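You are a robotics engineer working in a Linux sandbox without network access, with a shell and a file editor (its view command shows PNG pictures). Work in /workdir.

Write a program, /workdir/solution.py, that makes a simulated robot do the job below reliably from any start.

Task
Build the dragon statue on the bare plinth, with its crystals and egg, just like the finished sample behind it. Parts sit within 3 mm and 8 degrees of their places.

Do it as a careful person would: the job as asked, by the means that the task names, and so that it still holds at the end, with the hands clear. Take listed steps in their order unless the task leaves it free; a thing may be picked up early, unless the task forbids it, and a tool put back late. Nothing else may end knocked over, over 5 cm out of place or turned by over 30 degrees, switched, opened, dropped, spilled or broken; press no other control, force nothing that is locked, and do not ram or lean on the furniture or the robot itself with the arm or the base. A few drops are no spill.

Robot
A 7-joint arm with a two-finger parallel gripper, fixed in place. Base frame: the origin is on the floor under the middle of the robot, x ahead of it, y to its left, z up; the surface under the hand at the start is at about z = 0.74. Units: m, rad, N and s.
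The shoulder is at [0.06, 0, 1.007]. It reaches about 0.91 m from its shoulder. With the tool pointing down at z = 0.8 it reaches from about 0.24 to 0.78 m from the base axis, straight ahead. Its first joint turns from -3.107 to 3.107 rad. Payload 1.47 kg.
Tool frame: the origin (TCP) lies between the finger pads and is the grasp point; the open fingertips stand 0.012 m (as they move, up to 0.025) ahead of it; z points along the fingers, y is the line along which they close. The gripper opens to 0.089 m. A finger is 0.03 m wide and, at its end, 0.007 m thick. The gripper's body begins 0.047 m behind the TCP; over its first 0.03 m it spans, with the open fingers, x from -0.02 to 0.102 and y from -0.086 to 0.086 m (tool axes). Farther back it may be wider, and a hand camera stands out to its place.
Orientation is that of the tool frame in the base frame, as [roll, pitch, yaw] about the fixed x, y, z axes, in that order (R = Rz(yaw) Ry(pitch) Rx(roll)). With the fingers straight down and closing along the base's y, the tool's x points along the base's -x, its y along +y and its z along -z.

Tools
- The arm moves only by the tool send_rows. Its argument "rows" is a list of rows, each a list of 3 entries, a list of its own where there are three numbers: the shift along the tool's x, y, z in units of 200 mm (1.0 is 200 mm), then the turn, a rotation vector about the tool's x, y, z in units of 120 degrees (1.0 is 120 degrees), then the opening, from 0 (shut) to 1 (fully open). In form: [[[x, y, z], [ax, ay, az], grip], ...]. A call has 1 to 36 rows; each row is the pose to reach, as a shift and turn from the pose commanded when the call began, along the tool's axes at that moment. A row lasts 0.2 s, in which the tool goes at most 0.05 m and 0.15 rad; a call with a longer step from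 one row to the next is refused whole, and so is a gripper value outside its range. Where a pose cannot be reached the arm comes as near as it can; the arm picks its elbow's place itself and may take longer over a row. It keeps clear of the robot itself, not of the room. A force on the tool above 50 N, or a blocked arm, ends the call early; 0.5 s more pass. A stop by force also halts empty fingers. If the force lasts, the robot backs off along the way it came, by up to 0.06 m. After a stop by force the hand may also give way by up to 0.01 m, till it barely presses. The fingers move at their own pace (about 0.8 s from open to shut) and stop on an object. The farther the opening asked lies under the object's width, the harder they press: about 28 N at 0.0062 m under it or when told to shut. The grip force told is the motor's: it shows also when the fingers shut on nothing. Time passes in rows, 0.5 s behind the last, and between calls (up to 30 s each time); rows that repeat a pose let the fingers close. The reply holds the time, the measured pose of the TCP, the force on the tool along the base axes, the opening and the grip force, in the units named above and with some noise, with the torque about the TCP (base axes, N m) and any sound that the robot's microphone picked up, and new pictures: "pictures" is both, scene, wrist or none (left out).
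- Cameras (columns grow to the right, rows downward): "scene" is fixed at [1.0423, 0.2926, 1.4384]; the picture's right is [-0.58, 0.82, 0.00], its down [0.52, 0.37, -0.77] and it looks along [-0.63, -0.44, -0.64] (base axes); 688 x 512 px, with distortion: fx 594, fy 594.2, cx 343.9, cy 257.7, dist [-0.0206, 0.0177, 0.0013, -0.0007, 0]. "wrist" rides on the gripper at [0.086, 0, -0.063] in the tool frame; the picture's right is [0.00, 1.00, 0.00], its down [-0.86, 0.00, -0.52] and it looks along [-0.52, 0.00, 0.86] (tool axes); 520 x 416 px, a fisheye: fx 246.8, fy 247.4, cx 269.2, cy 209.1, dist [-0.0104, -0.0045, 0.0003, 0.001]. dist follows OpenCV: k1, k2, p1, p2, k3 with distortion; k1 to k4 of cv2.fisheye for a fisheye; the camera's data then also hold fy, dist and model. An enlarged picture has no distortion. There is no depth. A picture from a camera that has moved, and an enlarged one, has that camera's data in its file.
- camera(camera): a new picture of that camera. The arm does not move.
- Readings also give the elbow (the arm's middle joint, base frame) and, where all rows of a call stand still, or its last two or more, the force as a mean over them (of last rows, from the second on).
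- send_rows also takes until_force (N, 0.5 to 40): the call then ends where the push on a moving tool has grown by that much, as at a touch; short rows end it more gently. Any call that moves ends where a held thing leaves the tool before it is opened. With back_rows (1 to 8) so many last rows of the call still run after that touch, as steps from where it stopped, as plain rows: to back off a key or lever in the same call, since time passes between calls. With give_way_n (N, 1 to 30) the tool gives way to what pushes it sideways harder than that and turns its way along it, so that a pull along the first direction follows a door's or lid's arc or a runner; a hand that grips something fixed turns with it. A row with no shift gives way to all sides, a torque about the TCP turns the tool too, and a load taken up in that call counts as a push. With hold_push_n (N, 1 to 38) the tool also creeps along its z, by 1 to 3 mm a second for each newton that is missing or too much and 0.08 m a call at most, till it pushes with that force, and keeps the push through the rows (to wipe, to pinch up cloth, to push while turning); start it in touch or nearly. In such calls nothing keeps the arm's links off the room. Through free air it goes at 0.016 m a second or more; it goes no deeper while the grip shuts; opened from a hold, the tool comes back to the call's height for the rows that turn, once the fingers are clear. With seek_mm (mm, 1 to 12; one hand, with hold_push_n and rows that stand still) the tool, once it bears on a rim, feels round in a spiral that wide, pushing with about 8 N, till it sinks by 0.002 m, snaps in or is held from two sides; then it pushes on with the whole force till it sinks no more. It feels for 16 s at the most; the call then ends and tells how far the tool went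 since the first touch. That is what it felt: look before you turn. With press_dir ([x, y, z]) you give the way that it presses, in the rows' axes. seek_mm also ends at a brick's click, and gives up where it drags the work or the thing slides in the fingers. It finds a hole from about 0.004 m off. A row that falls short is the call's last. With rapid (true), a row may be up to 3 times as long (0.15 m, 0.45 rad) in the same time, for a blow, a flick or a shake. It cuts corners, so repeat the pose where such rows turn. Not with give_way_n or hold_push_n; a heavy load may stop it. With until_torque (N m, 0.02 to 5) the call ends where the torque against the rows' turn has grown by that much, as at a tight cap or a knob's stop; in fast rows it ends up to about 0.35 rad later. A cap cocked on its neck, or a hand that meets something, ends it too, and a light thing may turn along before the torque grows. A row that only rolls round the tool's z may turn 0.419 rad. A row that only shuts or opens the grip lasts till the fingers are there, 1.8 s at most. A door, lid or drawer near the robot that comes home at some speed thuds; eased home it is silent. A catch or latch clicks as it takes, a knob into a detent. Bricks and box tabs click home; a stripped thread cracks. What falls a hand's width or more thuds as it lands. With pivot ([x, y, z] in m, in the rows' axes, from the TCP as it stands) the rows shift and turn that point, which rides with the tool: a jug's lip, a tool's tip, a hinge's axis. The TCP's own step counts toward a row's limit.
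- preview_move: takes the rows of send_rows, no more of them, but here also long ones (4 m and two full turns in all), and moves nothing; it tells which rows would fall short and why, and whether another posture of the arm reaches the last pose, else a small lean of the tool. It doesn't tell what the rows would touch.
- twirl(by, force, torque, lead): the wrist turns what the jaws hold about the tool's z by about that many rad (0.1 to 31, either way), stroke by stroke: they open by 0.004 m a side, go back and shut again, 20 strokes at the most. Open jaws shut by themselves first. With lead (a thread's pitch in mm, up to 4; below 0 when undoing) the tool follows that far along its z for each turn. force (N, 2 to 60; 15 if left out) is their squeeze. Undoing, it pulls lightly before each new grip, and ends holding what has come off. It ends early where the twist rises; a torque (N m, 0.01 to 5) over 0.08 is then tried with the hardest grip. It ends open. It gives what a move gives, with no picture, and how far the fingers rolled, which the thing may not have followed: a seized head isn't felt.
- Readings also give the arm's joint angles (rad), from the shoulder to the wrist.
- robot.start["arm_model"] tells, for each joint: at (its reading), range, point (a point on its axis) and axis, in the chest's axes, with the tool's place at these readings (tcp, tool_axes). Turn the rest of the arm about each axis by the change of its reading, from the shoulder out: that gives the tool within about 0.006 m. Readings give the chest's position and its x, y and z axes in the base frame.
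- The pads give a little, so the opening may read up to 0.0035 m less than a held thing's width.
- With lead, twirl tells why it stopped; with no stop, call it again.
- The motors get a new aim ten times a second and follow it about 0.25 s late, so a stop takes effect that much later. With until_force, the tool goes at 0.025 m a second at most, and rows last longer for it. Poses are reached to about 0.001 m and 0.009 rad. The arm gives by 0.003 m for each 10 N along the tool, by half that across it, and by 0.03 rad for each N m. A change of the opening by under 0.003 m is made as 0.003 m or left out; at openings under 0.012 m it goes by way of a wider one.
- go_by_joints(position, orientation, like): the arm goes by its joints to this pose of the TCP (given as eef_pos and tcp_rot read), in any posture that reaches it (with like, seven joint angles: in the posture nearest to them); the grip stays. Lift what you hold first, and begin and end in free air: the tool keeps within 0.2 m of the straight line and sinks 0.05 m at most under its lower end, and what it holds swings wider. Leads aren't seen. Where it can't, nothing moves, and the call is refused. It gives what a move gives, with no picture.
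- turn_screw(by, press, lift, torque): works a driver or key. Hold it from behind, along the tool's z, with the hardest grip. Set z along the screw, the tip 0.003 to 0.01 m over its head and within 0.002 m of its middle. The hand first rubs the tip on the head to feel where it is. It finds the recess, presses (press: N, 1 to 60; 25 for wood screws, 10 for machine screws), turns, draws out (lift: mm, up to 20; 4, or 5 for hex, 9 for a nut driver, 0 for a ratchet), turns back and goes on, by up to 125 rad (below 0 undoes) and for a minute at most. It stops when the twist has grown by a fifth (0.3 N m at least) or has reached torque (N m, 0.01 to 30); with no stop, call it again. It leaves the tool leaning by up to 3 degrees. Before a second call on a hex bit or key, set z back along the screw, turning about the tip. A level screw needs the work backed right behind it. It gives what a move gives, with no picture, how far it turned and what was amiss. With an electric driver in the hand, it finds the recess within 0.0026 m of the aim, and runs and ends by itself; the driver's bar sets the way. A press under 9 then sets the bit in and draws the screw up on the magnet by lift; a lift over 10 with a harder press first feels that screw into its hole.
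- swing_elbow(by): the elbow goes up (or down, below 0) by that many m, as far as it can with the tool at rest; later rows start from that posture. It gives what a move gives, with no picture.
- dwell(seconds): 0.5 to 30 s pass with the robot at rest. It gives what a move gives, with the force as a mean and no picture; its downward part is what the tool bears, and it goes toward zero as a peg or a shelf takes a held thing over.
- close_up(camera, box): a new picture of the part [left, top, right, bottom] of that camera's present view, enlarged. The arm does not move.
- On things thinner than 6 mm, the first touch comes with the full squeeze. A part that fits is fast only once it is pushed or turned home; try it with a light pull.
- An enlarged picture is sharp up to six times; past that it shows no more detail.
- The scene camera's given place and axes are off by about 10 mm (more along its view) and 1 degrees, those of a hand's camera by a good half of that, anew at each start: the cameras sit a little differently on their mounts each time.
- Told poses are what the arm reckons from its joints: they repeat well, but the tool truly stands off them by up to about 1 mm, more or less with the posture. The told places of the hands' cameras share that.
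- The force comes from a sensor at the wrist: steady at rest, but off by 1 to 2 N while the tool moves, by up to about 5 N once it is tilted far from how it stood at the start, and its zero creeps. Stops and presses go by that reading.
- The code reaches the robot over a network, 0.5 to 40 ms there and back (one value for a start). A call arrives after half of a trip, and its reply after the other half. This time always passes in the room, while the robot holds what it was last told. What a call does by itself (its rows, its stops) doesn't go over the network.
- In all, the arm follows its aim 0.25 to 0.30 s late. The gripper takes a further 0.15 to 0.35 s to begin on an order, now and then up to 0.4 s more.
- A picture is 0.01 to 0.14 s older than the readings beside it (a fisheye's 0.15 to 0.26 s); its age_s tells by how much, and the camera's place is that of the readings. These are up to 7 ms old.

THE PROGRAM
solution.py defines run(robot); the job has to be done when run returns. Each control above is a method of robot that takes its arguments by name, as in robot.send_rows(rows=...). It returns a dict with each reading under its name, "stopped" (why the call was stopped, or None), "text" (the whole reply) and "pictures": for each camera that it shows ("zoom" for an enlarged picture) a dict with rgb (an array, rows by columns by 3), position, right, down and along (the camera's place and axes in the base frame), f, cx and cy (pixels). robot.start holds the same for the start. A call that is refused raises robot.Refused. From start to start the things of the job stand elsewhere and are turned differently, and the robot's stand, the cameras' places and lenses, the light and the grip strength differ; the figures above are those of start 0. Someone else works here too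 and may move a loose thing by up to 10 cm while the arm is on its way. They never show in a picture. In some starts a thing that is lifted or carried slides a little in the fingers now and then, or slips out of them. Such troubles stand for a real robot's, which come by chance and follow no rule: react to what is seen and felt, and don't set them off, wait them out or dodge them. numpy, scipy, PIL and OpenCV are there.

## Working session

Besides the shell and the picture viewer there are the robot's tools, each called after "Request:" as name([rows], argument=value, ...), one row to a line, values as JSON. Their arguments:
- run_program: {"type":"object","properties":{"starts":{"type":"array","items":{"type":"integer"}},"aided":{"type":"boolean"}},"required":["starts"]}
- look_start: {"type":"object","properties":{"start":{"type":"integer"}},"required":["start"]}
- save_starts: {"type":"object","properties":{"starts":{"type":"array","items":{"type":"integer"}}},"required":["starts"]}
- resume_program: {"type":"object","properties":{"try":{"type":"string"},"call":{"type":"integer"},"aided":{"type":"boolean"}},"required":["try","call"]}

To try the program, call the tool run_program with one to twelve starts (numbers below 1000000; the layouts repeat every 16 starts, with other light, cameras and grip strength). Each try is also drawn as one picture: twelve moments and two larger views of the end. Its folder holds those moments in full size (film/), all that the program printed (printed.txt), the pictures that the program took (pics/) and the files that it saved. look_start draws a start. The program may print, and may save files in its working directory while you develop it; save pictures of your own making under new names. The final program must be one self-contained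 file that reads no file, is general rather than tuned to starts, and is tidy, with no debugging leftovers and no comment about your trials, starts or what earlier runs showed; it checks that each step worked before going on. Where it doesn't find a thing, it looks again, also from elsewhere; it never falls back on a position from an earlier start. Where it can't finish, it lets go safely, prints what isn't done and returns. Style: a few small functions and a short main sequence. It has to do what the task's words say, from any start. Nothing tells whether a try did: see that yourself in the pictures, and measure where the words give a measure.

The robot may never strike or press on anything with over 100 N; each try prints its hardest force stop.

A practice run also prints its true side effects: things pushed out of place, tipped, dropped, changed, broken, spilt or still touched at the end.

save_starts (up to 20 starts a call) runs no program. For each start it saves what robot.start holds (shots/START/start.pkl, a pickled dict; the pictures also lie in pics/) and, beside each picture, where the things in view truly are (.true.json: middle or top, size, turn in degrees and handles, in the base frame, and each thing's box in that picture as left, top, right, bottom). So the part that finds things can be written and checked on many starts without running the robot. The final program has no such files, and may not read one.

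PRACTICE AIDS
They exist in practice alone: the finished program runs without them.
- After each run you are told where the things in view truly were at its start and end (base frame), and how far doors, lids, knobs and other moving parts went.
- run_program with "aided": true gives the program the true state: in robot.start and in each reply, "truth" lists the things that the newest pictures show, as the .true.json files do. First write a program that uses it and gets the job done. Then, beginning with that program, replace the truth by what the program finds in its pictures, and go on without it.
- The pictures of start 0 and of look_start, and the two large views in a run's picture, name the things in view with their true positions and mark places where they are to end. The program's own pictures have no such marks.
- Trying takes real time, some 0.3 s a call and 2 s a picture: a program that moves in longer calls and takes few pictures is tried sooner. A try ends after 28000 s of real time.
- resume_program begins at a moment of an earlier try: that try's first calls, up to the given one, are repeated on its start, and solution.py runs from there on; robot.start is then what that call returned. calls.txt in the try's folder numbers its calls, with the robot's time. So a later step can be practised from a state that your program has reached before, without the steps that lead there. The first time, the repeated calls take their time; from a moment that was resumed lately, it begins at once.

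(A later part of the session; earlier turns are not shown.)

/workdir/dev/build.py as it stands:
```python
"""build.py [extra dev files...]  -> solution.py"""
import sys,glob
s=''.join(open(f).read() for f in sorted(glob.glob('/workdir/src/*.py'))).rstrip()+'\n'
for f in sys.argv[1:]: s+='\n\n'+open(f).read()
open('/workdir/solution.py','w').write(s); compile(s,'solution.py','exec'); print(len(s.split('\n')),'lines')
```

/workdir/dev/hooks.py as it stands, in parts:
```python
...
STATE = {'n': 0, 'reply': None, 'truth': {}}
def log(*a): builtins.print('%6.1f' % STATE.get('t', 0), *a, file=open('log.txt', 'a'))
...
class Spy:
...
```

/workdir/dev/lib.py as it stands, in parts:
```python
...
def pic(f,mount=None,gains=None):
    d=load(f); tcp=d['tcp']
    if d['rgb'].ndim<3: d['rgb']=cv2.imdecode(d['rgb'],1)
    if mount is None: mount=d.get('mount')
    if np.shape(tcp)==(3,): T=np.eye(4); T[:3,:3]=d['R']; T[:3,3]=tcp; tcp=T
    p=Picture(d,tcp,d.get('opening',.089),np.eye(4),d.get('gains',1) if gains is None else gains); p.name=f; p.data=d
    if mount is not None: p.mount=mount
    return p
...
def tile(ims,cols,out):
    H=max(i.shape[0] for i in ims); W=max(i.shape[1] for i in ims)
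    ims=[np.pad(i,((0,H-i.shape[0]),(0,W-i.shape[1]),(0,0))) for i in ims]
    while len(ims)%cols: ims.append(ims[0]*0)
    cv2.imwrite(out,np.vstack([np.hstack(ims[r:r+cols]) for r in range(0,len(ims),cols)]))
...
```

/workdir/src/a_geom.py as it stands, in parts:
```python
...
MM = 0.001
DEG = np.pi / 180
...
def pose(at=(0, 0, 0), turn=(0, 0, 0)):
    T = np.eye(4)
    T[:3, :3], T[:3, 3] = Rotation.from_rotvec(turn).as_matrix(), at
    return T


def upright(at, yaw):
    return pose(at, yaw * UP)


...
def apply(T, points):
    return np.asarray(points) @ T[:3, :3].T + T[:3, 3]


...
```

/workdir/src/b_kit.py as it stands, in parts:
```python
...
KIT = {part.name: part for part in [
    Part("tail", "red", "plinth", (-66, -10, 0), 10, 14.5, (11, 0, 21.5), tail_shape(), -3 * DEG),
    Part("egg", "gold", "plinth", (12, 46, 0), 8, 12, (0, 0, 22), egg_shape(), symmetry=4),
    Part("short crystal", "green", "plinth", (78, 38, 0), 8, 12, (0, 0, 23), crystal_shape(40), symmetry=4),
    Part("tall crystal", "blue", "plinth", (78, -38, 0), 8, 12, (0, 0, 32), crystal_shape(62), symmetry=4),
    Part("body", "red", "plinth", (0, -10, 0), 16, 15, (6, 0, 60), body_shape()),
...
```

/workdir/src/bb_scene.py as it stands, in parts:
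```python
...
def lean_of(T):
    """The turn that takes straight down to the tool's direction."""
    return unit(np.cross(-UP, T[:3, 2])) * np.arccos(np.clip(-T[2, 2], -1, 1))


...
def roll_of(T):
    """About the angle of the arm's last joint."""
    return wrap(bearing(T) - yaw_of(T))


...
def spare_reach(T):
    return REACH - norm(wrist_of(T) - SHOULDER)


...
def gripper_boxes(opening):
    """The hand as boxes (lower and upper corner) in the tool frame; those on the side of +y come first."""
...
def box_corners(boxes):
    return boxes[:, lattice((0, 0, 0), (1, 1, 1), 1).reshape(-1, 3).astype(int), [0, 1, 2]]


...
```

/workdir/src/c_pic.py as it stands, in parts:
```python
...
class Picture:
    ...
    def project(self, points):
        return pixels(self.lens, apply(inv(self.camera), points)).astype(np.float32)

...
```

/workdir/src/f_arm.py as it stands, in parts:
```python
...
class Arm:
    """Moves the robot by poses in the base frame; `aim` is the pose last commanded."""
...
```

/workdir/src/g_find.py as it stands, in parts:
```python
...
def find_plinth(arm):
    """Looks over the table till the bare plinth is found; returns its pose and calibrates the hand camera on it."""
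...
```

Request:
run_program(starts=[40,41,42,43,44,45,46,47], aided=true)

```text
start 40: the program ran to its end; ended at 366 s after 250 calls; force stops 0; side effects: dr egg is still touched; picture: runs/015_start40/film.png
truly, at the start (base frame, m): dragon body middle [0.535, 0.012, 0.803], turned -90.0 degrees; dragon tail middle [0.533, -0.369, 0.793], turned -90.0 degrees; tall crystal middle [0.53, -0.48, 0.799], turned -90.0 degrees; short crystal middle [0.63, 0.1, 0.788], turned -90.0 degrees; dragon egg middle [0.53, 0.105, 0.785], turned -90.0 degrees; right dragon wing middle [0.711, -0.396, 0.817], turned -90.0 degrees; left dragon wing middle [0.713, 0.034, 0.817], turned -90.0 degrees; dragon neck middle [0.628, -0.46, 0.792], turned 0.0 degrees; dragon head middle [0.62, -0.005, 0.79], turned -90.0 degrees
truly, at the end (base frame, m): dragon body middle [0.535, 0.012, 0.803], turned -90.0 degrees; dragon tail middle [0.634, -0.265, 0.803], turned -90.0 degrees; tall crystal middle [0.53, -0.48, 0.799], turned -90.0 degrees; short crystal middle [0.63, 0.1, 0.788], turned -90.0 degrees; dragon egg middle [0.593, -0.179, 0.812], turned -89.0 degrees; right dragon wing middle [0.712, -0.396, 0.817], turned -90.0 degrees; left dragon wing middle [0.713, 0.034, 0.817], turned -90.0 degrees; dragon neck middle [0.628, -0.46, 0.792], turned 0.0 degrees; dragon head middle [0.62, -0.005, 0.79], turned -90.0 degrees; bare dragon plinth middle [0.64, -0.19, 0.77], turned -90.0 degrees; figurine board middle [0.62, -0.19, 0.764], turned -90.0 degrees; sample dragon statue middle [0.913, -0.028, 0.841], turned -84.0 degrees; red patch plug middle [0.702, 0.214, 0.747], turned 180.0 degrees; blue patch plug middle [0.702, -0.594, 0.747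], turned 0.0 degrees
truly, parts that move: reel deck zero button slides from 0 (shut) to 2 (open) mm: -0 at the start, -0 to -0 on the way, -0 at the end; reel deck stop button slides from 0 (shut) to 2 (open) mm: -0 at the start, -0 to -0 on the way, -0 at the end; reel deck play button slides from 0 (shut) to 2 (open) mm: -0 at the start, -0 to -0 on the way, -0 at the end; reel deck wind button slides from 0 (shut) to 2 (open) mm: -0 at the start, -0 to -0 on the way, -0 at the end

start 41: the program ran to its end; ended at 6 s after 5 calls; force stops 0; side effects: none; picture: runs/015_start41/film.png
truly, at the start (base frame, m): dragon body middle [0.585, 0.012, 0.803], turned -90.0 degrees; dragon tail middle [0.583, -0.369, 0.793], turned -90.0 degrees; tall crystal middle [0.58, -0.48, 0.799], turned -90.0 degrees; short crystal middle [0.68, 0.1, 0.788], turned -90.0 degrees; dragon egg middle [0.58, 0.105, 0.785], turned -90.0 degrees; right dragon wing middle [0.761, -0.396, 0.817], turned -90.0 degrees; left dragon wing middle [0.763, 0.034, 0.817], turned -90.0 degrees; dragon neck middle [0.678, -0.46, 0.792], turned 0.0 degrees; dragon head middle [0.67, -0.005, 0.79], turned -90.0 degrees; figurine board middle [0.67, -0.19, 0.764], turned -90.0 degrees; bare dragon plinth middle [0.69, -0.19, 0.77], turned -90.0 degrees
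truly, at the end (base frame, m): dragon body middle [0.585, 0.012, 0.803], turned -90.0 degrees; dragon tail middle [0.583, -0.369, 0.793], turned -90.0 degrees; tall crystal middle [0.58, -0.48, 0.799], turned -90.0 degrees; short crystal middle [0.68, 0.1, 0.788], turned -90.0 degrees; dragon egg middle [0.58, 0.105, 0.785], turned -90.0 degrees; right dragon wing middle [0.761, -0.396, 0.817], turned -90.0 degrees; left dragon wing middle [0.763, 0.034, 0.817], turned -90.0 degrees; dragon neck middle [0.678, -0.46, 0.792], turned 0.0 degrees; dragon head middle [0.67, -0.005, 0.79], turned -90.0 degrees; bare dragon plinth middle [0.69, -0.19, 0.77], turned -90.0 degrees; figurine board middle [0.67, -0.19, 0.764], turned -90.0 degrees

start 42: the program ran to its end; ended at 431 s after 298 calls; force stops 0; side effects: dr short is still touched; picture: runs/015_start42/film.png
truly, at the start (base frame, m): dragon body middle [0.535, 0.062, 0.803], turned -90.0 degrees; dragon tail middle [0.533, -0.319, 0.793], turned -90.0 degrees; tall crystal middle [0.53, -0.43, 0.799], turned -90.0 degrees; short crystal middle [0.63, 0.15, 0.788], turned -90.0 degrees; dragon egg middle [0.53, 0.155, 0.785], turned -90.0 degrees; right dragon wing middle [0.711, -0.346, 0.817], turned -90.0 degrees; left dragon wing middle [0.714, 0.084, 0.817], turned -90.0 degrees; dragon neck middle [0.628, -0.41, 0.792], turned 0.0 degrees; dragon head middle [0.62, 0.045, 0.79], turned -90.0 degrees; reel deck rewind button middle [0.44, 0.525, 0.894], slid to -0.0 (shut 0.0, open 0.002); reel deck wind button middle [0.482, 0.525, 0.894], slid to -0.0 (shut 0.0, open 0.002); reel deck play button middle [0.524, 0.525, 0.894], slid to -0.0 (shut 0.0, open 0.002);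 reel deck stop button middle [0.566, 0.525, 0.894], slid to -0.0 (shut 0.0, open 0.002); reel deck zero button middle [0.608, 0.525, 0.894], slid to -0.0 (shut 0.0, open 0.002); reel deck speed knob middle [0.195, 0.525, 0.9], turned to 0.0 degrees (shut 0.0, open 60.0); red patch plug middle [0.702, 0.264, 0.747], turned 180.0 degrees
truly, at the end (base frame, m): dragon body middle [0.535, 0.062, 0.803], turned -90.0 degrees; dragon tail middle [0.632, -0.214, 0.803], turned -91.0 degrees; tall crystal middle [0.53, -0.43, 0.799], turned -90.0 degrees; short crystal middle [0.602, -0.06, 0.817], turned -90.0 degrees; dragon egg middle [0.594, -0.127, 0.795], turned -90.0 degrees; right dragon wing middle [0.712, -0.347, 0.817], turned -90.0 degrees; left dragon wing middle [0.713, 0.083, 0.817], turned -90.0 degrees; dragon neck middle [0.628, -0.41, 0.792], turned 0.0 degrees; dragon head middle [0.62, 0.045, 0.79], turned -90.0 degrees; bare dragon plinth middle [0.64, -0.139, 0.77], turned -90.0 degrees; figurine board middle [0.62, -0.14, 0.764], turned -90.0 degrees; sample dragon statue middle [0.903, 0.034, 0.841], turned -91.0 degrees; red patch plug middle [0.702, 0.264, 0.747], turned 180.0 degrees; red patch plug middle [0.788, 0.264, 0.747], turned 180.0 degrees; green patch plug middle [0.827, 0.264, 0.747], turned -180.0 degrees
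truly, parts that move: reel deck rewind button slides from 0 (shut) to 2 (open) mm: -0 at the start, -0 to -0 on the way, -0 at the end; reel deck wind button slides from 0 (shut) to 2 (open) mm: -0 at the start, -0 to -0 on the way, -0 at the end; reel deck play button slides from 0 (shut) to 2 (open) mm: -0 at the start, -0 to -0 on the way, -0 at the end; reel deck stop button slides from 0 (shut) to 2 (open) mm: -0 at the start, -0 to -0 on the way, -0 at the end; reel deck zero button slides from 0 (shut) to 2 (open) mm: -0 at the start, -0 to -0 on the way, -0 at the end; reel deck speed knob turns from 0 (shut) to 60 (open) degrees: 0 at the start, 0 to 0 on the way, 0 at the end

start 43: the program ran to its end; ended at 489 s after 320 calls; force stops 0; side effects: none; picture: runs/015_start43/film.png
truly, at the start (base frame, m): dragon body middle [0.485, 0.012, 0.803], turned -90.0 degrees; dragon tail middle [0.483, -0.369, 0.793], turned -90.0 degrees; tall crystal middle [0.48, -0.48, 0.799], turned -90.0 degrees; short crystal middle [0.58, 0.1, 0.788], turned -90.0 degrees; dragon egg middle [0.48, 0.105, 0.785], turned -90.0 degrees; right dragon wing middle [0.661, -0.396, 0.817], turned -90.0 degrees; left dragon wing middle [0.663, 0.034, 0.817], turned -90.0 degrees; dragon neck middle [0.578, -0.46, 0.792], turned 0.0 degrees; dragon head middle [0.57, -0.005, 0.79], turned -90.0 degrees; bare dragon plinth middle [0.59, -0.19, 0.77], turned -90.0 degrees; figurine board middle [0.57, -0.19, 0.764], turned -90.0 degrees
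truly, at the end (base frame, m): dragon body middle [0.485, 0.012, 0.803], turned -90.0 degrees; dragon tail middle [0.582, -0.263, 0.803], turned -91.0 degrees; tall crystal middle [0.48, -0.48, 0.799], turned -90.0 degrees; short crystal middle [0.552, -0.111, 0.798], turned -90.0 degrees; dragon egg middle [0.543, -0.177, 0.795], turned -90.0 degrees; right dragon wing middle [0.662, -0.396, 0.817], turned -90.0 degrees; left dragon wing middle [0.663, 0.034, 0.817], turned -90.0 degrees; dragon neck middle [0.578, -0.46, 0.792], turned 0.0 degrees; dragon head middle [0.57, -0.004, 0.79], turned -90.0 degrees; blue patch plug middle [0.652, -0.594, 0.747], turned 0.0 degrees; bare dragon plinth middle [0.589, -0.189, 0.77], turned -90.0 degrees; figurine board middle [0.57, -0.19, 0.764], turned -90.0 degrees; blue patch plug middle [0.738, -0.594, 0.747], turned 0.0 degrees; yellow patch plug middle [0.777, -0.594, 0.747], turned 0.0 degrees; blue patch lead middle [0.695, -0.7, 0.743]
truly, parts that move: reel deck play button slides from 0 (shut) to 2 (open) mm: -0 at the start, -0 to -0 on the way, -0 at the end; reel deck stop button slides from 0 (shut) to 2 (open) mm: -0 at the start, -0 to -0 on the way, -0 at the end; reel deck zero button slides from 0 (shut) to 2 (open) mm: -0 at the start, -0 to -0 on the way, -0 at the end

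start 44: the program ran to its end; ended at 350 s after 241 calls; force stops 0; side effects: dr egg is still touched; picture: runs/015_start44/film.png
truly, at the start (base frame, m): dragon body middle [0.585, 0.012, 0.803], turned -90.0 degrees; dragon tail middle [0.583, -0.369, 0.793], turned -90.0 degrees; tall crystal middle [0.58, -0.48, 0.799], turned -90.0 degrees; short crystal middle [0.68, 0.1, 0.788], turned -90.0 degrees; dragon egg middle [0.58, 0.105, 0.785], turned -90.0 degrees; right dragon wing middle [0.761, -0.396, 0.817], turned -90.0 degrees; left dragon wing middle [0.763, 0.034, 0.817], turned -90.0 degrees; dragon neck middle [0.678, -0.46, 0.792], turned 0.0 degrees; dragon head middle [0.67, -0.005, 0.79], turned -90.0 degrees; figurine board middle [0.67, -0.19, 0.764], turned -90.0 degrees; bare dragon plinth middle [0.69, -0.19, 0.77], turned -90.0 degrees; red patch plug middle [0.752, 0.214, 0.747], turned 180.0 degrees
truly, at the end (base frame, m): dragon body middle [0.585, 0.012, 0.803], turned -90.0 degrees; dragon tail middle [0.684, -0.265, 0.803], turned -90.0 degrees; short crystal middle [0.68, 0.1, 0.788], turned -90.0 degrees; dragon egg middle [0.642, -0.179, 0.812], turned -90.0 degrees; right dragon wing middle [0.762, -0.396, 0.817], turned -90.0 degrees; left dragon wing middle [0.763, 0.033, 0.817], turned -90.0 degrees; dragon neck middle [0.678, -0.46, 0.792], turned 0.0 degrees; dragon head middle [0.67, -0.005, 0.79], turned -90.0 degrees; bare dragon plinth middle [0.69, -0.19, 0.77], turned -90.0 degrees; figurine board middle [0.67, -0.19, 0.764], turned -90.0 degrees; sample dragon statue middle [0.936, -0.071, 0.841], turned -81.0 degrees; blue patch plug middle [0.752, -0.594, 0.747], turned 0.0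 degrees

start 45: the program ran to its end; ended at 381 s after 264 calls; force stops 0; side effects: dr egg is still touched; picture: runs/015_start45/film.png
truly, at the start (base frame, m): dragon body middle [0.535, 0.012, 0.803], turned -90.0 degrees; dragon tail middle [0.533, -0.369, 0.793], turned -90.0 degrees; tall crystal middle [0.53, -0.48, 0.799], turned -90.0 degrees; short crystal middle [0.63, 0.1, 0.788], turned -90.0 degrees; dragon egg middle [0.53, 0.105, 0.785], turned -90.0 degrees; right dragon wing middle [0.711, -0.396, 0.817], turned -90.0 degrees; left dragon wing middle [0.713, 0.034, 0.817], turned -90.0 degrees; dragon neck middle [0.628, -0.46, 0.792], turned 0.0 degrees; dragon head middle [0.62, -0.005, 0.79], turned -90.0 degrees; red patch plug middle [0.702, 0.214, 0.747], turned 180.0 degrees; bare dragon plinth middle [0.64, -0.19, 0.77], turned -90.0 degrees; figurine board middle [0.62, -0.19, 0.764], turned -90.0 degrees; reel deck rewind button middle [0.44, 0.475, 0.894], slid to -0.0 (shut 0.0, open 0.002); reel deck wind button middle [0.482, 0.475, 0.894], slid to -0.0 (shut 0.0, open 0.002); reel deck play button middle [0.524, 0.475, 0.894], slid to -0.0 (shut 0.0, open 0.002); reel deck stop button middle [0.566, 0.475, 0.894], slid to -0.0 (shut 0.0, open 0.002)
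truly, at the end (base frame, m): dragon body middle [0.535, 0.012, 0.803], turned -90.0 degrees; dragon tail middle [0.632, -0.267, 0.803], turned -90.0 degrees; tall crystal middle [0.53, -0.48, 0.799], turned -90.0 degrees; dragon egg middle [0.588, -0.179, 0.813], turned -89.0 degrees; right dragon wing middle [0.712, -0.396, 0.817], turned -90.0 degrees; left dragon wing middle [0.713, 0.034, 0.817], turned -90.0 degrees; dragon neck middle [0.628, -0.46, 0.792], turned 0.0 degrees; dragon head middle [0.62, -0.005, 0.79], turned -90.0 degrees; bare dragon plinth middle [0.639, -0.19, 0.77], turned -90.0 degrees; figurine board middle [0.62, -0.19, 0.764], turned -90.0 degrees; sample dragon statue middle [0.906, -0.018, 0.841], turned -88.0 degrees; red patch plug middle [0.702, 0.214, 0.747], turned 180.0 degrees; blue patch plug middle [0.702, -0.594, 0.747], turned 0.0 degrees
truly, parts that move: reel deck rewind button slides from 0 (shut) to 2 (open) mm: -0 at the start, -0 to -0 on the way, -0 at the end; reel deck wind button slides from 0 (shut) to 2 (open) mm: -0 at the start, -0 to -0 on the way, -0 at the end; reel deck play button slides from 0 (shut) to 2 (open) mm: -0 at the start, -0 to -0 on the way, -0 at the end; reel deck stop button slides from 0 (shut) to 2 (open) mm: -0 at the start, -0 to -0 on the way, -0 at the end; reel deck zero button slides from 0 (shut) to 2 (open) mm: -0 at the start, -0 to -0 on the way, -0 at the end

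start 46: the program ran to its end; ended at 358 s after 242 calls; force stops 0; side effects: dr egg is still touched; picture: runs/015_start46/film.png
truly, at the start (base frame, m): dragon body middle [0.585, 0.062, 0.803], turned -90.0 degrees; dragon tail middle [0.583, -0.319, 0.793], turned -90.0 degrees; tall crystal middle [0.58, -0.43, 0.799], turned -90.0 degrees; short crystal middle [0.68, 0.15, 0.788], turned -90.0 degrees; dragon egg middle [0.58, 0.155, 0.785], turned -90.0 degrees; right dragon wing middle [0.761, -0.346, 0.817], turned -90.0 degrees; left dragon wing middle [0.764, 0.084, 0.817], turned -90.0 degrees; dragon neck middle [0.678, -0.41, 0.792], turned 0.0 degrees; dragon head middle [0.67, 0.045, 0.79], turned -90.0 degrees; reel deck rewind button middle [0.49, 0.525, 0.894], slid to -0.0 (shut 0.0, open 0.002); reel deck wind button middle [0.532, 0.525, 0.894], slid to -0.0 (shut 0.0, open 0.002); reel deck speed knob middle [0.245, 0.525, 0.9], turned to 0.0 degrees (shut 0.0, open 60.0); reel deck play button middle [0.574, 0.525, 0.894], slid to -0.0 (shut 0.0, open 0.002); reel deck stop button middle [0.616, 0.525, 0.894], slid to -0.0 (shut 0.0, open 0.002); reel deck zero button middle [0.658, 0.525, 0.894], slid to -0.0 (shut 0.0, open 0.002)
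truly, at the end (base frame, m): dragon body middle [0.585, 0.062, 0.803], turned -90.0 degrees; dragon tail middle [0.684, -0.215, 0.803], turned -90.0 degrees; tall crystal middle [0.58, -0.43, 0.799], turned -90.0 degrees; dragon egg middle [0.643, -0.128, 0.812], turned -90.0 degrees; right dragon wing middle [0.762, -0.346, 0.817], turned -90.0 degrees; dragon neck middle [0.678, -0.41, 0.792], turned 0.0 degrees; dragon head middle [0.67, 0.045, 0.79], turned -90.0 degrees; bare dragon plinth middle [0.69, -0.14, 0.77], turned -90.0 degrees; figurine board middle [0.67, -0.14, 0.764], turned -90.0 degrees; sample dragon statue middle [0.949, -0.07, 0.841], turned -105.0 degrees; red patch plug middle [0.752, 0.264, 0.747], turned 180.0 degrees; blue patch plug middle [0.752, -0.544, 0.747], turned 0.0 degrees
truly, parts that move: reel deck rewind button slides from 0 (shut) to 2 (open) mm: -0 at the start, -0 to -0 on the way, -0 at the end; reel deck wind button slides from 0 (shut) to 2 (open) mm: -0 at the start, -0 to -0 on the way, -0 at the end; reel deck speed knob turns from 0 (shut) to 60 (open) degrees: 0 at the start, 0 to 0 on the way, 0 at the end; reel deck play button slides from 0 (shut) to 2 (open) mm: -0 at the start, -0 to -0 on the way, -0 at the end; reel deck stop button slides from 0 (shut) to 2 (open) mm: -0 at the start, -0 to -0 on the way, -0 at the end; reel deck zero button slides from 0 (shut) to 2 (open) mm: -0 at the start, -0 to -0 on the way, -0 at the end

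start 47: the program ran to its end; ended at 456 s after 337 calls; force stops 0; side effects: dr egg is still touched; picture: runs/015_start47/film.png
truly, at the start (base frame, m): dragon body middle [0.435, 0.012, 0.803], turned -90.0 degrees; dragon tail middle [0.433, -0.369, 0.793], turned -90.0 degrees; tall crystal middle [0.43, -0.48, 0.799], turned -90.0 degrees; short crystal middle [0.53, 0.1, 0.788], turned -90.0 degrees; dragon egg middle [0.43, 0.105, 0.785], turned -90.0 degrees; right dragon wing middle [0.611, -0.396, 0.817], turned -90.0 degrees; left dragon wing middle [0.613, 0.034, 0.817], turned -90.0 degrees; dragon neck middle [0.528, -0.46, 0.792], turned 0.0 degrees; dragon head middle [0.52, -0.004, 0.79], turned -90.0 degrees; bare dragon plinth middle [0.54, -0.19, 0.77], turned -90.0 degrees; figurine board middle [0.52, -0.19, 0.764], turned -90.0 degrees; red patch plug middle [0.602, 0.214, 0.747], turned 180.0 degrees; red patch plug middle [0.688, 0.214, 0.747], turned 180.0 degrees
truly, at the end (base frame, m): dragon body middle [0.435, 0.012, 0.803], turned -90.0 degrees; dragon tail middle [0.534, -0.265, 0.803], turned -89.0 degrees; tall crystal middle [0.43, -0.48, 0.799], turned -90.0 degrees; short crystal middle [0.53, 0.1, 0.788], turned -90.0 degrees; dragon egg middle [0.49, -0.18, 0.817], turned -92.0 degrees; right dragon wing middle [0.612, -0.397, 0.817], turned -90.0 degrees; left dragon wing middle [0.613, 0.033, 0.817], turned -90.0 degrees; dragon neck middle [0.528, -0.46, 0.792], turned 0.0 degrees; dragon head middle [0.52, -0.005, 0.79], turned -90.0 degrees; bare dragon plinth middle [0.54, -0.19, 0.77], turned -90.0 degrees; figurine board middle [0.52, -0.19, 0.764], turned -90.0 degrees; sample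 dragon statue middle [0.782, 0.028, 0.841], turned -95.0 degrees; red patch plug middle [0.602, 0.214, 0.747], turned 180.0 degrees; blue patch plug middle [0.602, -0.594, 0.747], turned 0.0 degrees
truly, parts that move: reel deck zero button slides from 0 (shut) to 2 (open) mm: -0 at the start, -0 to -0 on the way, -0 at the end
```

```bash
cd /workdir && cat runs/015_start41/log.txt | tail -12; head -70 runs/015_start40/log.txt | cut -c1-200
```

```text
   5.4 Traceback (most recent call last):
  File "solution.py", line 1012, in run
    plinth = find_plinth(arm)
  File "solution.py", line 711, in find_plinth
    raise Trouble("the bare plinth was not found")
<run_path>.Trouble: the bare plinth was not found

   7.6 match_plinth 0.63 [ 643. -187.  784.] 90.0 (0.2s)
  33.8 calibrate [ 641.1 -188.4  784.1] 90.48 mount [-0.9 -3.7  7.7] [-0.2  0.8 -1. ] share 1.00 (1.0s)
 134.0 calibrate [ 640.7 -189.   783.7] 90.45 mount [-0.8 -4.2  7.8] [-0.4  1.  -1. ] share 0.99 (1.2s)
 134.0 ==== tail picture 28
 151.4   on stand [ 551.1 -358.6  773.8] yaw 90.9 tip [-0.  -0.2] 0.84 (array([ 533., -369.,  793.]), -90.0, 0, 'age 0')
 151.4   plan yaw -93 lean 5 width 20.0 0.5s
 166.8       relieve F [-0.4 -0.2 -0.4] Tq [ 0. -4.  0.] tcp-ref [-0.3 -0.3  0.9] aim-tcp [ 0.3  0.3 -0.9] open 20.0
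 172.2   in hand [-0.9 -0.4 -1.2] [1.3 1.1 1.3] 0.92 open 20.0 est mid [ 634.6 -262.8  836.9] (array([ 635., -266.,  833.]), -89.0, 2, 'age 0')
 180.5       relieve F [-0.6 -0.3  0.7] Tq [-2. -6.  1.] tcp-ref [-0.4 -0.5 -0.2] aim-tcp [0.4 0.5 0. ] open 20.0
 183.5       relieve F [-0.1  0.1  0.6] Tq [ 1. -2.  0.] tcp-ref [-0.4 -0.5 -0.2] aim-tcp [0.3 0.5 0. ] open 20.0
 184.3 sink -0.2 (0.0s)
 188.5       relieve F [-9.5  5.3 17.3] Tq [-18.  12.  -5.] tcp-ref [ 0.1 -0.5 -0.9] aim-tcp [-0.1  0.   0.1] open 20.0
 208.6   placed [ 0.3 -0.1  0.3] [ 0.1 -0.5 -0. ] 0.88 felt [-0.8 -0.1 -0.7] (array([ 634., -265.,  803.]), -90.0, 0, 'age 0')
 208.6 ==== egg picture 35
 223.9   on stand [529.9 105.7 773.9] yaw 90.7 tip [-0.5  0.2] 0.86 (array([530., 105., 785.]), -90.0, 0, 'age 0')
 223.9   plan yaw 90 lean 0 width 24.6 0.2s
 237.8       relieve F [-0.4  0.1  0.2] Tq [-3. -5.  0.] tcp-ref [-0.   0.1  0.9] aim-tcp [ 0.  -0.1 -0.9] open 25.6
 245.1   in hand [-4.1  0.3 -0.9] [ 0.1 11.6  0.3] 0.47 open 25.6 est mid [ 594.3 -179.7  819.7] (array([ 594., -179.,  820.]), -90.0, 0, 'age 0')
 251.0       relieve F [-0.3 -0.3  0.5] Tq [ 1.  2. -1.] tcp-ref [ 0.3 -0.4 11.4] aim-tcp [-0.3  0.4  0. ] open 25.6
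 254.2       relieve F [0.1 0.  0.7] Tq [-4.  2. -1.] tcp-ref [ 0.5 -0.6 11.4] aim-tcp [-0.5  0.6 -0.1] open 25.6
 254.9 sink 11.4 (0.0s)
 261.0       relieve F [ 0.1 -0.2  0.5] Tq [ 6.  0. -1.] tcp-ref [-0.   2.1 11.8] aim-tcp [0.  0.4 0. ] open 25.6
 264.1       relieve F [-0.3  0.1  0.6] Tq [ 2. -4. -2.] tcp-ref [-0.   2.  11.8] aim-tcp [0.  0.5 0. ] open 25.6
 264.8 sink 11.8 (0.0s)
 271.1       relieve F [-0.6 -0.3  0.3] Tq [ 0. -2. -1.] tcp-ref [ 0.3 -2.7 11.1] aim-tcp [-0.3  0.2 -0.3] open 25.6
 274.1       relieve F [-0.3  0.1  0. ] Tq [ 1. -2. -2.] tcp-ref [ 0.4 -2.8 11.1] aim-tcp [-0.5  0.3  0. ] open 25.6
 274.8 sink 11.1 (0.0s)
 281.1       relieve F [0.1 0.2 0.8] Tq [-2. -2. -1.] tcp-ref [-2.2 -0.7 11.3] aim-tcp [-0.3  0.7  0. ] open 25.6
 284.2       relieve F [0.4 0.2 0.5] Tq [-1. -2. -1.] tcp-ref [-2.2 -0.6 11.3] aim-tcp [-0.3  0.6  0. ] open 25.6
 284.9 sink 11.3 (0.0s)
 291.0       relieve F [-0.2  0.1  0.3] Tq [-1. -5. -2.] tcp-ref [ 2.1  0.3 11.5] aim-tcp [ 0.4 -0.3  0.1] open 25.6
 294.1       relieve F [-0.3 -0.1  0.8] Tq [ 1. -3. -1.] tcp-ref [ 2.3  0.2 11.5] aim-tcp [ 0.2 -0.2  0. ] open 25.6
 294.8 sink 11.5 (0.0s)
 300.9       relieve F [-0.2 -0.2  0.5] Tq [ 2. -5. -2.] tcp-ref [ 0.6  4.8 11.5] aim-tcp [-0.6  0.2  0. ] open 25.6
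 304.2       relieve F [-0.2 -0.3  0.6] Tq [ 3. -1. -1.] tcp-ref [ 0.6  4.6 11.5] aim-tcp [-0.6  0.4  0. ] open 25.6
 304.9 sink 11.5 (0.0s)
 312.2       relieve F [-1.8 -1.7  0.3] Tq [-6.  4.  3.] tcp-ref [-0.2 -5.6  6.2] aim-tcp [0.2 0.6 0. ] open 25.6
 315.3       relieve F [ 0.  -0.1  0.6] Tq [-5.  1.  3.] tcp-ref [-0.3 -5.5  6.2] aim-tcp [0.1 0.2 0. ] open 25.6
 316.1 sink 6.2 (0.0s)
 319.1       relieve F [0.5 0.2 0.7] Tq [ -1.   4. -11.] tcp-ref [-0.  -5.   6.4] aim-tcp [-0.1 -0.3  0. ] open 25.6
 319.8 sink 6.5 (0.0s)
 323.2       relieve F [-2.   1.3  1.4] Tq [ 4.  2. 19.] tcp-ref [-0.  -4.2  6.2] aim-tcp [-0.2 -1.1  0. ] open 25.6
 323.9 sink 6.2 (0.0s)
 330.5       relieve F [-0.3  0.1  0.8] Tq [ 0. -3. -1.] tcp-ref [-2.   1.8 11.6] aim-tcp [-0.5  0.7  0. ] open 25.6
 333.6       relieve F [-0.1 -0.4  0.7] Tq [ 5. -1. -1.] tcp-ref [-2.9  2.5 11.7] aim-tcp [0.4 0.  0. ] open 25.6
 334.3 sink 11.7 (0.0s)
 340.4       relieve F [-0.3  0.1  0.7] Tq [ 2. -2. -1.] tcp-ref [ 2.9 -2.3 11.7] aim-tcp [-0.4 -0.2  0. ] open 25.6
 343.6       relieve F [0.2 0.  1.1] Tq [1. 5. 0.] tcp-ref [ 3.  -2.4 11.7] aim-tcp [-0.5 -0.1  0. ] open 25.6
 344.3 sink 11.7 (0.0s)
 350.7       relieve F [-0.2  0.3  0.4] Tq [ 3. -2. -1.] tcp-ref [ 3.   2.1 11.7] aim-tcp [-0.5  0.4  0. ] open 25.6
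 353.9       relieve F [-0.4  0.1  0.5] Tq [ 2. -2. -1.] tcp-ref [ 2.9  2.  11.7] aim-tcp [-0.4  0.5  0. ] open 25.6
 354.7 sink 11.7 (0.0s)
 360.9       relieve F [-0.3  0.   0.3] Tq [ 4. -3. -1.] tcp-ref [-1.7 -2.7 11.1] aim-tcp [-0.8  0.2  0. ] open 25.6
 364.2       relieve F [0.3 0.3 0.8] Tq [-2. -2. -1.] tcp-ref [-1.9 -2.5 11.1] aim-tcp [-0.6 -0.   0. ] open 25.6
 364.9 sink 11.1 (0.0s)
 365.9 NOT IN
```

```bash
cd /workdir && cat runs/015_start41/calls.txt | cut -c1-300; grep -h "in hand\|placed\|on stand\|calibrate\|NOT\|LOST\|STOP\|SOUND\|Error" runs/015_start4[2-7]/log.txt | cut -c1-170
```

```text
1 2.6 s send_rows
2 3.5 s send_rows
3 4.5 s send_rows
4 5.4 s send_rows
5 6.1 s send_rows
  32.9 calibrate [ 640.5 -138.4  783.4] 90.26 mount [ 1.3 -0.3 -2.8] [0.3 0.  0.2] share 1.00 (1.0s)
 132.1 calibrate [ 640.1 -138.8  783.7] 90.06 mount [ 2.3 -0.6 -3.1] [ 0.1 -0.1  0.4] share 1.00 (1.2s)
 149.2   on stand [ 550.9 -309.1  773.9] yaw 90.8 tip [-0.3  0.4] 0.82 (array([ 533., -319.,  793.]), -90.0, 0, 'age 0')
 164.3   in hand [ 0.7  0.3 -0.6] [-0.8 -2.  -0.1] 0.90 open 19.6 est mid [ 631.  -212.2  835.6] (array([ 632., -216.,  832.]), -90.0, 3, 'age 0')
 201.6   placed [-0.  -0.1  0.4] [-0.1 -0.6  0.2] 0.89 felt [-0.7 -0.6 -1.6] (array([ 633., -215.,  803.]), -90.0, 0, 'age 0')
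 219.4   on stand [530.4 156.3 773.6] yaw 89.9 tip [-2.1 -1. ] 0.80 (array([530., 155., 785.]), -90.0, 0, 'age 0')
 237.9   in hand [-0.2  0.1  0.7] [-0.4  0.8 -0.4] 0.42 open 25.6 est mid [ 594.1 -127.1  821.6] (array([ 594., -128.,  822.]), -90.0, 0, 'age 0')
 271.2   placed [-0.6  0.   0.2] [-0.3 -0.   0.2] 0.92 felt [-1.  -1.1 -0.6] (array([ 594., -128.,  795.]), -90.0, 0, 'age 0')
 285.6   on stand [629.8 151.6 774.7] yaw 88.8 tip [ 0.4 -0.9] 0.92 (array([630., 150., 788.]), -90.0, 0, 'age 0')
 302.9   in hand [-0.   3.3 -0.1] [8.2 0.1 0. ] 0.46 open 18.4 est mid [600.2 -61.9 823.8] (array([602., -63., 825.]), -90.0, 1, 'age 0')
 431.3 NOT IN
  35.6 calibrate [ 589.1 -189.5  783.5] 89.82 mount [-0.7 -2.1  1.7] [0.4 0.4 0.1] share 1.00 (0.9s)
 135.0 calibrate [ 589.5 -189.4  783.2] 89.78 mount [-0.6 -2.8  2.2] [0.3 0.4 0.1] share 1.00 (1.2s)
 148.1   on stand [ 499.5 -359.8  773.3] yaw 91.0 tip [-0.1  0.8] 0.80 (array([ 483., -369.,  793.]), -90.0, 0, 'age 0')
 165.1   in hand [ 0.5  1.  -1.3] [-1.7  0.4 -1.3] 0.88 open 20.0 est mid [ 579.3 -261.4  835.5] (array([ 581., -265.,  833.]), -91.0, 2, 'age 0')
 202.1   placed [-0.2 -0.3 -0.1] [0.3 0.3 1.4] 0.87 felt [-0.   0.1 -1.2] (array([ 583., -266.,  803.]), -89.0, 0, 'age 0')
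 220.5   on stand [478.4 105.3 773.4] yaw 89.9 tip [ 0.4 -0.4] 0.91 (array([480., 105., 785.]), -90.0, 0, 'age 0')
 242.4   in hand [-0.6  0.3 -0.3] [-0.7  1.5 -0.2] 0.38 open 25.5 est mid [ 543.5 -178.3  819.3] (array([ 544., -178.,  821.]), -90.0, 5, 'age 0')
 284.7   placed [ 0.1 -0.7  0.1] [-1.5 -0.   0.4] 0.91 felt [-1.5  0.1 -1.6] (array([ 544., -178.,  795.]), -90.0, 0, 'age 0')
 301.8   on stand [579.9 101.6 774.1] yaw 89.3 tip [ 0.1 -0.7] 0.88 (array([580., 100., 788.]), -90.0, 0, 'age 0')
 321.1   in hand [-0.   3.  -0.8] [ 7.4  0.2 -0.1] 0.45 open 18.3 est mid [ 549.9 -111.5  822.6] (array([ 552., -112.,  824.]), -90.0, 2, 'age 0')
 479.8   placed [ 1.6 -0.   0.5] [ 0.1 -0.4 -3.3] 0.87 felt [ 0.1  2.6 -0.8] (array([ 552., -111.,  798.]), -90.0, 0, 'age 0')
 487.1   on stand [ 478.7 -480.4  773.4] yaw 89.8 tip [0. 0.] 0.00 (array([ 480., -480.,  799.]), -90.0, 0, 'age 0')
 489.0 NOT PICKED
  34.2 calibrate [ 690.3 -190.2  781.4] 90.43 mount [-1.6 -4.   2.5] [ 0.  -0.3 -0.8] share 0.99 (0.9s)
 133.0 calibrate [ 690.1 -191.   782.8] 89.83 mount [-0.5 -3.2  1.4] [ 0.  -0.5 -0.3] share 0.93 (1.3s)
 148.4   on stand [ 600.3 -361.   773.4] yaw 90.0 tip [ 0.1 -0.4] 0.88 (array([ 583., -369.,  793.]), -90.0, 0, 'age 0')
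 166.6   in hand [-1.6  0.5 -0.6] [-0.1  1.4  0.6] 0.90 open 20.0 est mid [ 682.5 -264.6  835.1] (array([ 683., -267.,  833.]), -89.0, 0, 'age 0')
 202.8   placed [ 0.3 -0.6  0.1] [ 0.6 -0.8 -0.5] 0.88 felt [ 0.2 -0.7 -1.3] (array([ 684., -265.,  803.]), -90.0, 0, 'age 0')
 219.3   on stand [580.8 104.1 773. ] yaw 90.0 tip [-0.9 -0.3] 0.86 (array([580., 105., 785.]), -90.0, 0, 'age 0')
 240.6   in hand [-3.9  0.   2.9] [ 0.1 11.9 -0.3] 0.57 open 25.6 est mid [ 644.9 -180.6  822.8] (array([ 645., -179.,  823.]), -90.0, 5, 'age 0')
 350.2 NOT IN
  34.0 calibrate [ 641.8 -189.6  782.2] 90.72 mount [2.3 0.8 0. ] [-0.6 -0.1 -0.6] share 0.93 (1.0s)
 133.9 calibrate [ 640.9 -190.9  783.6] 91.02 mount [ 0.4  1.4 -1.5] [-0.8  0.6 -0.8] share 0.96 (1.3s)
 151.4   on stand [ 551.7 -360.3  774. ] yaw 91.1 tip [-0.2 -0. ] 0.85 (array([ 533., -369.,  793.]), -90.0, 0, 'age 0')
 172.1   in hand [-1.4 -0.2 -1.8] [2.6 2.7 0.8] 0.85 open 20.1 est mid [ 636.6 -264.7  836. ] (array([ 637., -266.,  834.]), -89.0, 4, 'age 0')
 214.5   placed [0.3 0.1 0.9] [ 0.1 -3.6 -0.2] 0.89 felt [-0.9  0.2 -1.9] (array([ 634., -266.,  803.]), -90.0, 3, 'age 0')
 229.8   on stand [530.2 103.7 774. ] yaw 90.5 tip [-1.5  0.1] 0.82 (array([530., 105., 785.]), -90.0, 0, 'age 0')
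 250.4   in hand [-3.  -0.4 -1.2] [-0.8  8.9  0.4] 0.44 open 25.5 est mid [ 595.  -181.3  820.7] (array([ 595., -178.,  822.]), -90.0, 4, 'age 0')
 380.8 NOT IN
  34.4 calibrate [ 690.4 -139.2  783.4] 89.88 mount [-1.1 -2.9 13.6] [ 0.1 -0.5 -0.1] share 0.99 (0.9s)
 133.7 calibrate [ 690.2 -139.2  783.1] 89.45 mount [-0.5 -3.2 13.6] [ 0.  -0.7  0.2] share 1.00 (1.2s)
 149.1   on stand [ 600.4 -309.   773.5] yaw 89.8 tip [ 0.  -0.4] 0.86 (array([ 583., -319.,  793.]), -90.0, 0, 'age 0')
 167.1   in hand [-0.3 -0.  -1.6] [-0.   0.5  0.1] 0.87 open 19.9 est mid [ 681.7 -211.9  835.5] (array([ 683., -215.,  832.]), -90.0, 0, 'age 0')
 203.7   placed [ 0.2 -1.2  0.2] [ 0.5 -0.3  0.1] 0.90 felt [-0.2 -0.8 -0.7] (array([ 684., -215.,  803.]), -90.0, 0, 'age 0')
 224.8   on stand [580.8 156.  773. ] yaw 90.0 tip [-0.7 -0.6] 0.90 (array([580., 155., 785.]), -90.0, 0, 'age 0')
 245.9   in hand [-4.4 -0.3 -0.7] [ 0.1 13.6  0.1] 0.58 open 25.7 est mid [ 645.5 -128.6  820.7] (array([ 645., -128.,  822.]), -90.0, 7, 'age 0')
 357.8 NOT IN
  36.0 calibrate [ 539.6 -189.7  782.1] 89.96 mount [ 0.8  2.  11.4] [ 0.5 -0.2  0.5] share 0.99 (1.0s)
 137.7 calibrate [ 539.8 -190.1  783.7] 89.67 mount [ 1.3  2.2 10.1] [ 0.4 -0.3  0.7] share 0.99 (1.2s)
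 154.9   on stand [ 450.1 -360.4  774. ] yaw 89.6 tip [0.2 0.5] 0.86 (array([ 433., -369.,  793.]), -90.0, 0, 'age 0')
 171.2   in hand [-1.3  1.2 -0.9] [-0.4  1.6 -0.7] 0.89 open 19.9 est mid [ 531.6 -263.3  836.1] (array([ 533., -265.,  833.]), -90.0, 0, 'age 0')
 214.4   placed [ 0.  -1.   0.2] [0.3 0.5 0.3] 0.89 felt [-0.5 -0.5 -1.3] (array([ 534., -265.,  803.]), -90.0, 0, 'age 0')
 231.8   on stand [429.8 105.3 773.9] yaw 89.5 tip [-1.8  0.2] 0.83 (array([430., 105., 785.]), -90.0, 0, 'age 0')
 252.9   in hand [-5.   0.1 -2.8] [ 0.1 13.7 -0.2] 0.42 open 25.7 est mid [ 493.3 -180.5  818. ] (array([ 493., -178.,  822.]), -90.0, 7, 'age 0')
 456.5 NOT IN
```

```bash
cd /workdir && cat > dev/t22.py <<'EOF'
from model import *
ims=[]
for f,name in [('015_start40/p031','tail'),('015_start40/p038','egg'),('015_start42/p038','egg'),('015_start42/p045','short crystal'),('015_start43/p045','short crystal'),('015_start46/p038','egg')]:
    p=pic(f'runs/{f}.pkl'); im=(255*(np.clip(p.rgb,0,255)/255)**.7).astype(np.uint8)[...,::-1].copy()
    t=[t for t in p.data['truth'] if name.split()[0] in t['name'] and 'sample' not in t['name']][0]
    part=KIT[name]; T=upright(t['centre'],np.pi/2); T=T@pose(-part.middle)
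    for q in part.skin: cv2.polylines(im,[cv2.convexHull(p.project(apply(T,q)).astype(np.int32))],True,(0,255,0),1)
    for b in box_corners(gripper_boxes(p.opening))[[0,1,10,11]]: cv2.polylines(im,[cv2.convexHull(p.project(apply(p.tcp,b)).astype(np.int32))],True,(255,255,0),1)
    ims.append(cv2.resize(im,None,fx=500/max(im.shape),fy=500/max(im.shape)))
tile(ims,3,'v/a.png')
EOF
python3 dev/t22.py
```

```text
(no output)
```

View /workdir/v/a.png

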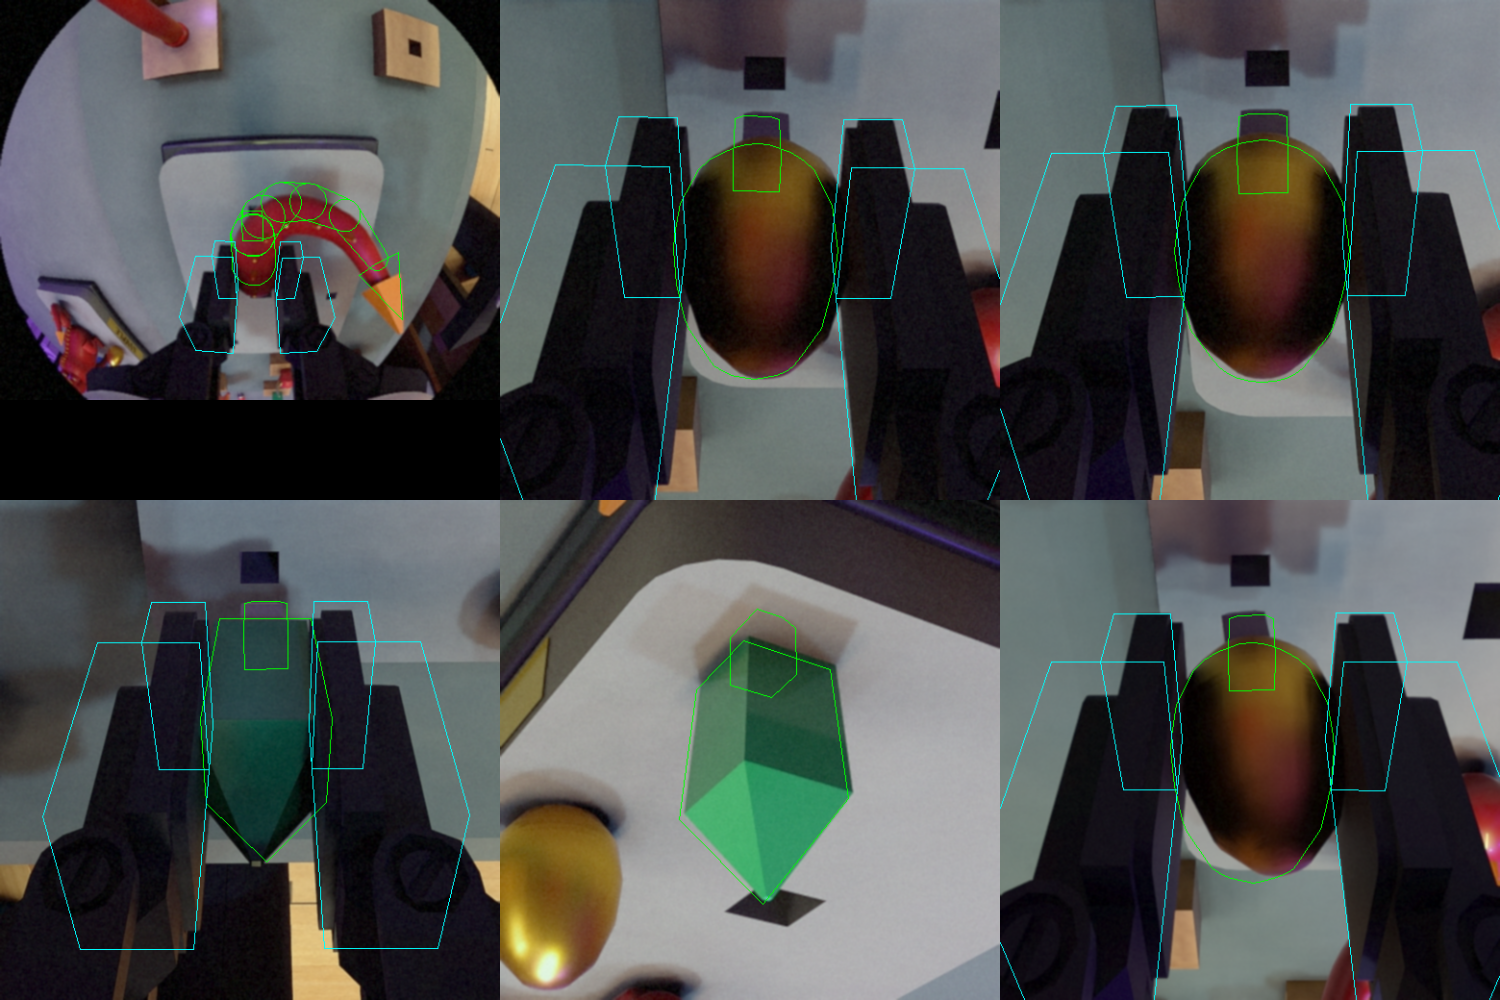

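```bash
cd /workdir && cat >> dev/hooks.py <<'EOF'
_send = Arm.send
def send(self, path, **options):
    before = self.aim; stop = _send(self, path, **options)
    if stop == "the arm fell short":
        r = STATE['reply']
        log('      SHORT', 'from', before[:3, 3] / MM, 'roll %.2f' % roll_of(before), 'goal', path[-1][:3, 3] / MM, 'roll %.2f lean' % roll_of(path[-1]), lean_of(path[-1]) / DEG, 'spare %.0f' % (spare_reach(path[-1]) / MM),
            'at', self.tcp[:3, 3] / MM, 'roll %.2f' % roll_of(self.tcp), r['text'][:700].replace('\n', ' | '))
    return stop
Arm.send = send
EOF
cat > dev/ex11.py <<'EOF'
def run(robot):
    arm = Arm(Spy(robot)); log(robot.start['text'][:600])
    try: find_plinth(arm)
    except Exception: log(traceback.format_exc())
EOF
python3 dev/build.py dev/hooks.py dev/ex11.py; tail -8 runs/015_start43/calls.txt; grep -n "tall crystal" -B3 -A5 runs/015_start43/log.txt | cut -c1-200
```

```text
1011 lines
313 477.0 s send_rows
314 478.8 s send_rows
315 479.8 s dwell
316 479.8 s close_up
317 482.5 s send_rows
318 483.5 s send_rows
319 487.1 s send_rows
320 489.0 s send_rows
70- 451.0 sink 2.3 (0.0s)
71- 455.2       relieve F [-2.   1.8 17. ] Tq [-16.  14.  -3.] tcp-ref [-2.7  0.1 -1.1] aim-tcp [-0.1  0.   0.1] open 18.3
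72- 479.8   placed [ 1.6 -0.   0.5] [ 0.1 -0.4 -3.3] 0.87 felt [ 0.1  2.6 -0.8] (array([ 552., -111.,  798.]), -90.0, 0, 'age 0')
73: 479.8 ==== tall crystal picture 47
74- 487.1   on stand [ 478.7 -480.4  773.4] yaw 89.8 tip [0. 0.] 0.00 (array([ 480., -480.,  799.]), -90.0, 0, 'age 0')
75- 487.1   plan yaw -0 lean 0 width 19.1 0.1s
76- 489.0 NOT PICKED
```

Request:
run_program(starts=[41], aided=true)

```text
start 41: the program ran to its end; ended at 5 s after 4 calls; force stops 0; side effects: none; picture: runs/016_start41/film.png
truly, at the start (base frame, m): dragon body middle [0.585, 0.012, 0.803], turned -90.0 degrees; dragon tail middle [0.583, -0.369, 0.793], turned -90.0 degrees; tall crystal middle [0.58, -0.48, 0.799], turned -90.0 degrees; short crystal middle [0.68, 0.1, 0.788], turned -90.0 degrees; dragon egg middle [0.58, 0.105, 0.785], turned -90.0 degrees; right dragon wing middle [0.761, -0.396, 0.817], turned -90.0 degrees; left dragon wing middle [0.763, 0.034, 0.817], turned -90.0 degrees; dragon neck middle [0.678, -0.46, 0.792], turned 0.0 degrees; dragon head middle [0.67, -0.005, 0.79], turned -90.0 degrees; figurine board middle [0.67, -0.19, 0.764], turned -90.0 degrees; bare dragon plinth middle [0.69, -0.19, 0.77], turned -90.0 degrees
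truly, at the end (base frame, m): dragon body middle [0.585, 0.012, 0.803], turned -90.0 degrees; dragon tail middle [0.583, -0.369, 0.793], turned -90.0 degrees; tall crystal middle [0.58, -0.48, 0.799], turned -90.0 degrees; short crystal middle [0.68, 0.1, 0.788], turned -90.0 degrees; dragon egg middle [0.58, 0.105, 0.785], turned -90.0 degrees; right dragon wing middle [0.761, -0.396, 0.817], turned -90.0 degrees; left dragon wing middle [0.763, 0.034, 0.817], turned -90.0 degrees; dragon neck middle [0.678, -0.46, 0.792], turned 0.0 degrees; dragon head middle [0.67, -0.005, 0.79], turned -90.0 degrees; bare dragon plinth middle [0.69, -0.19, 0.77], turned -90.0 degrees; figurine board middle [0.67, -0.19, 0.764], turned -90.0 degrees
```

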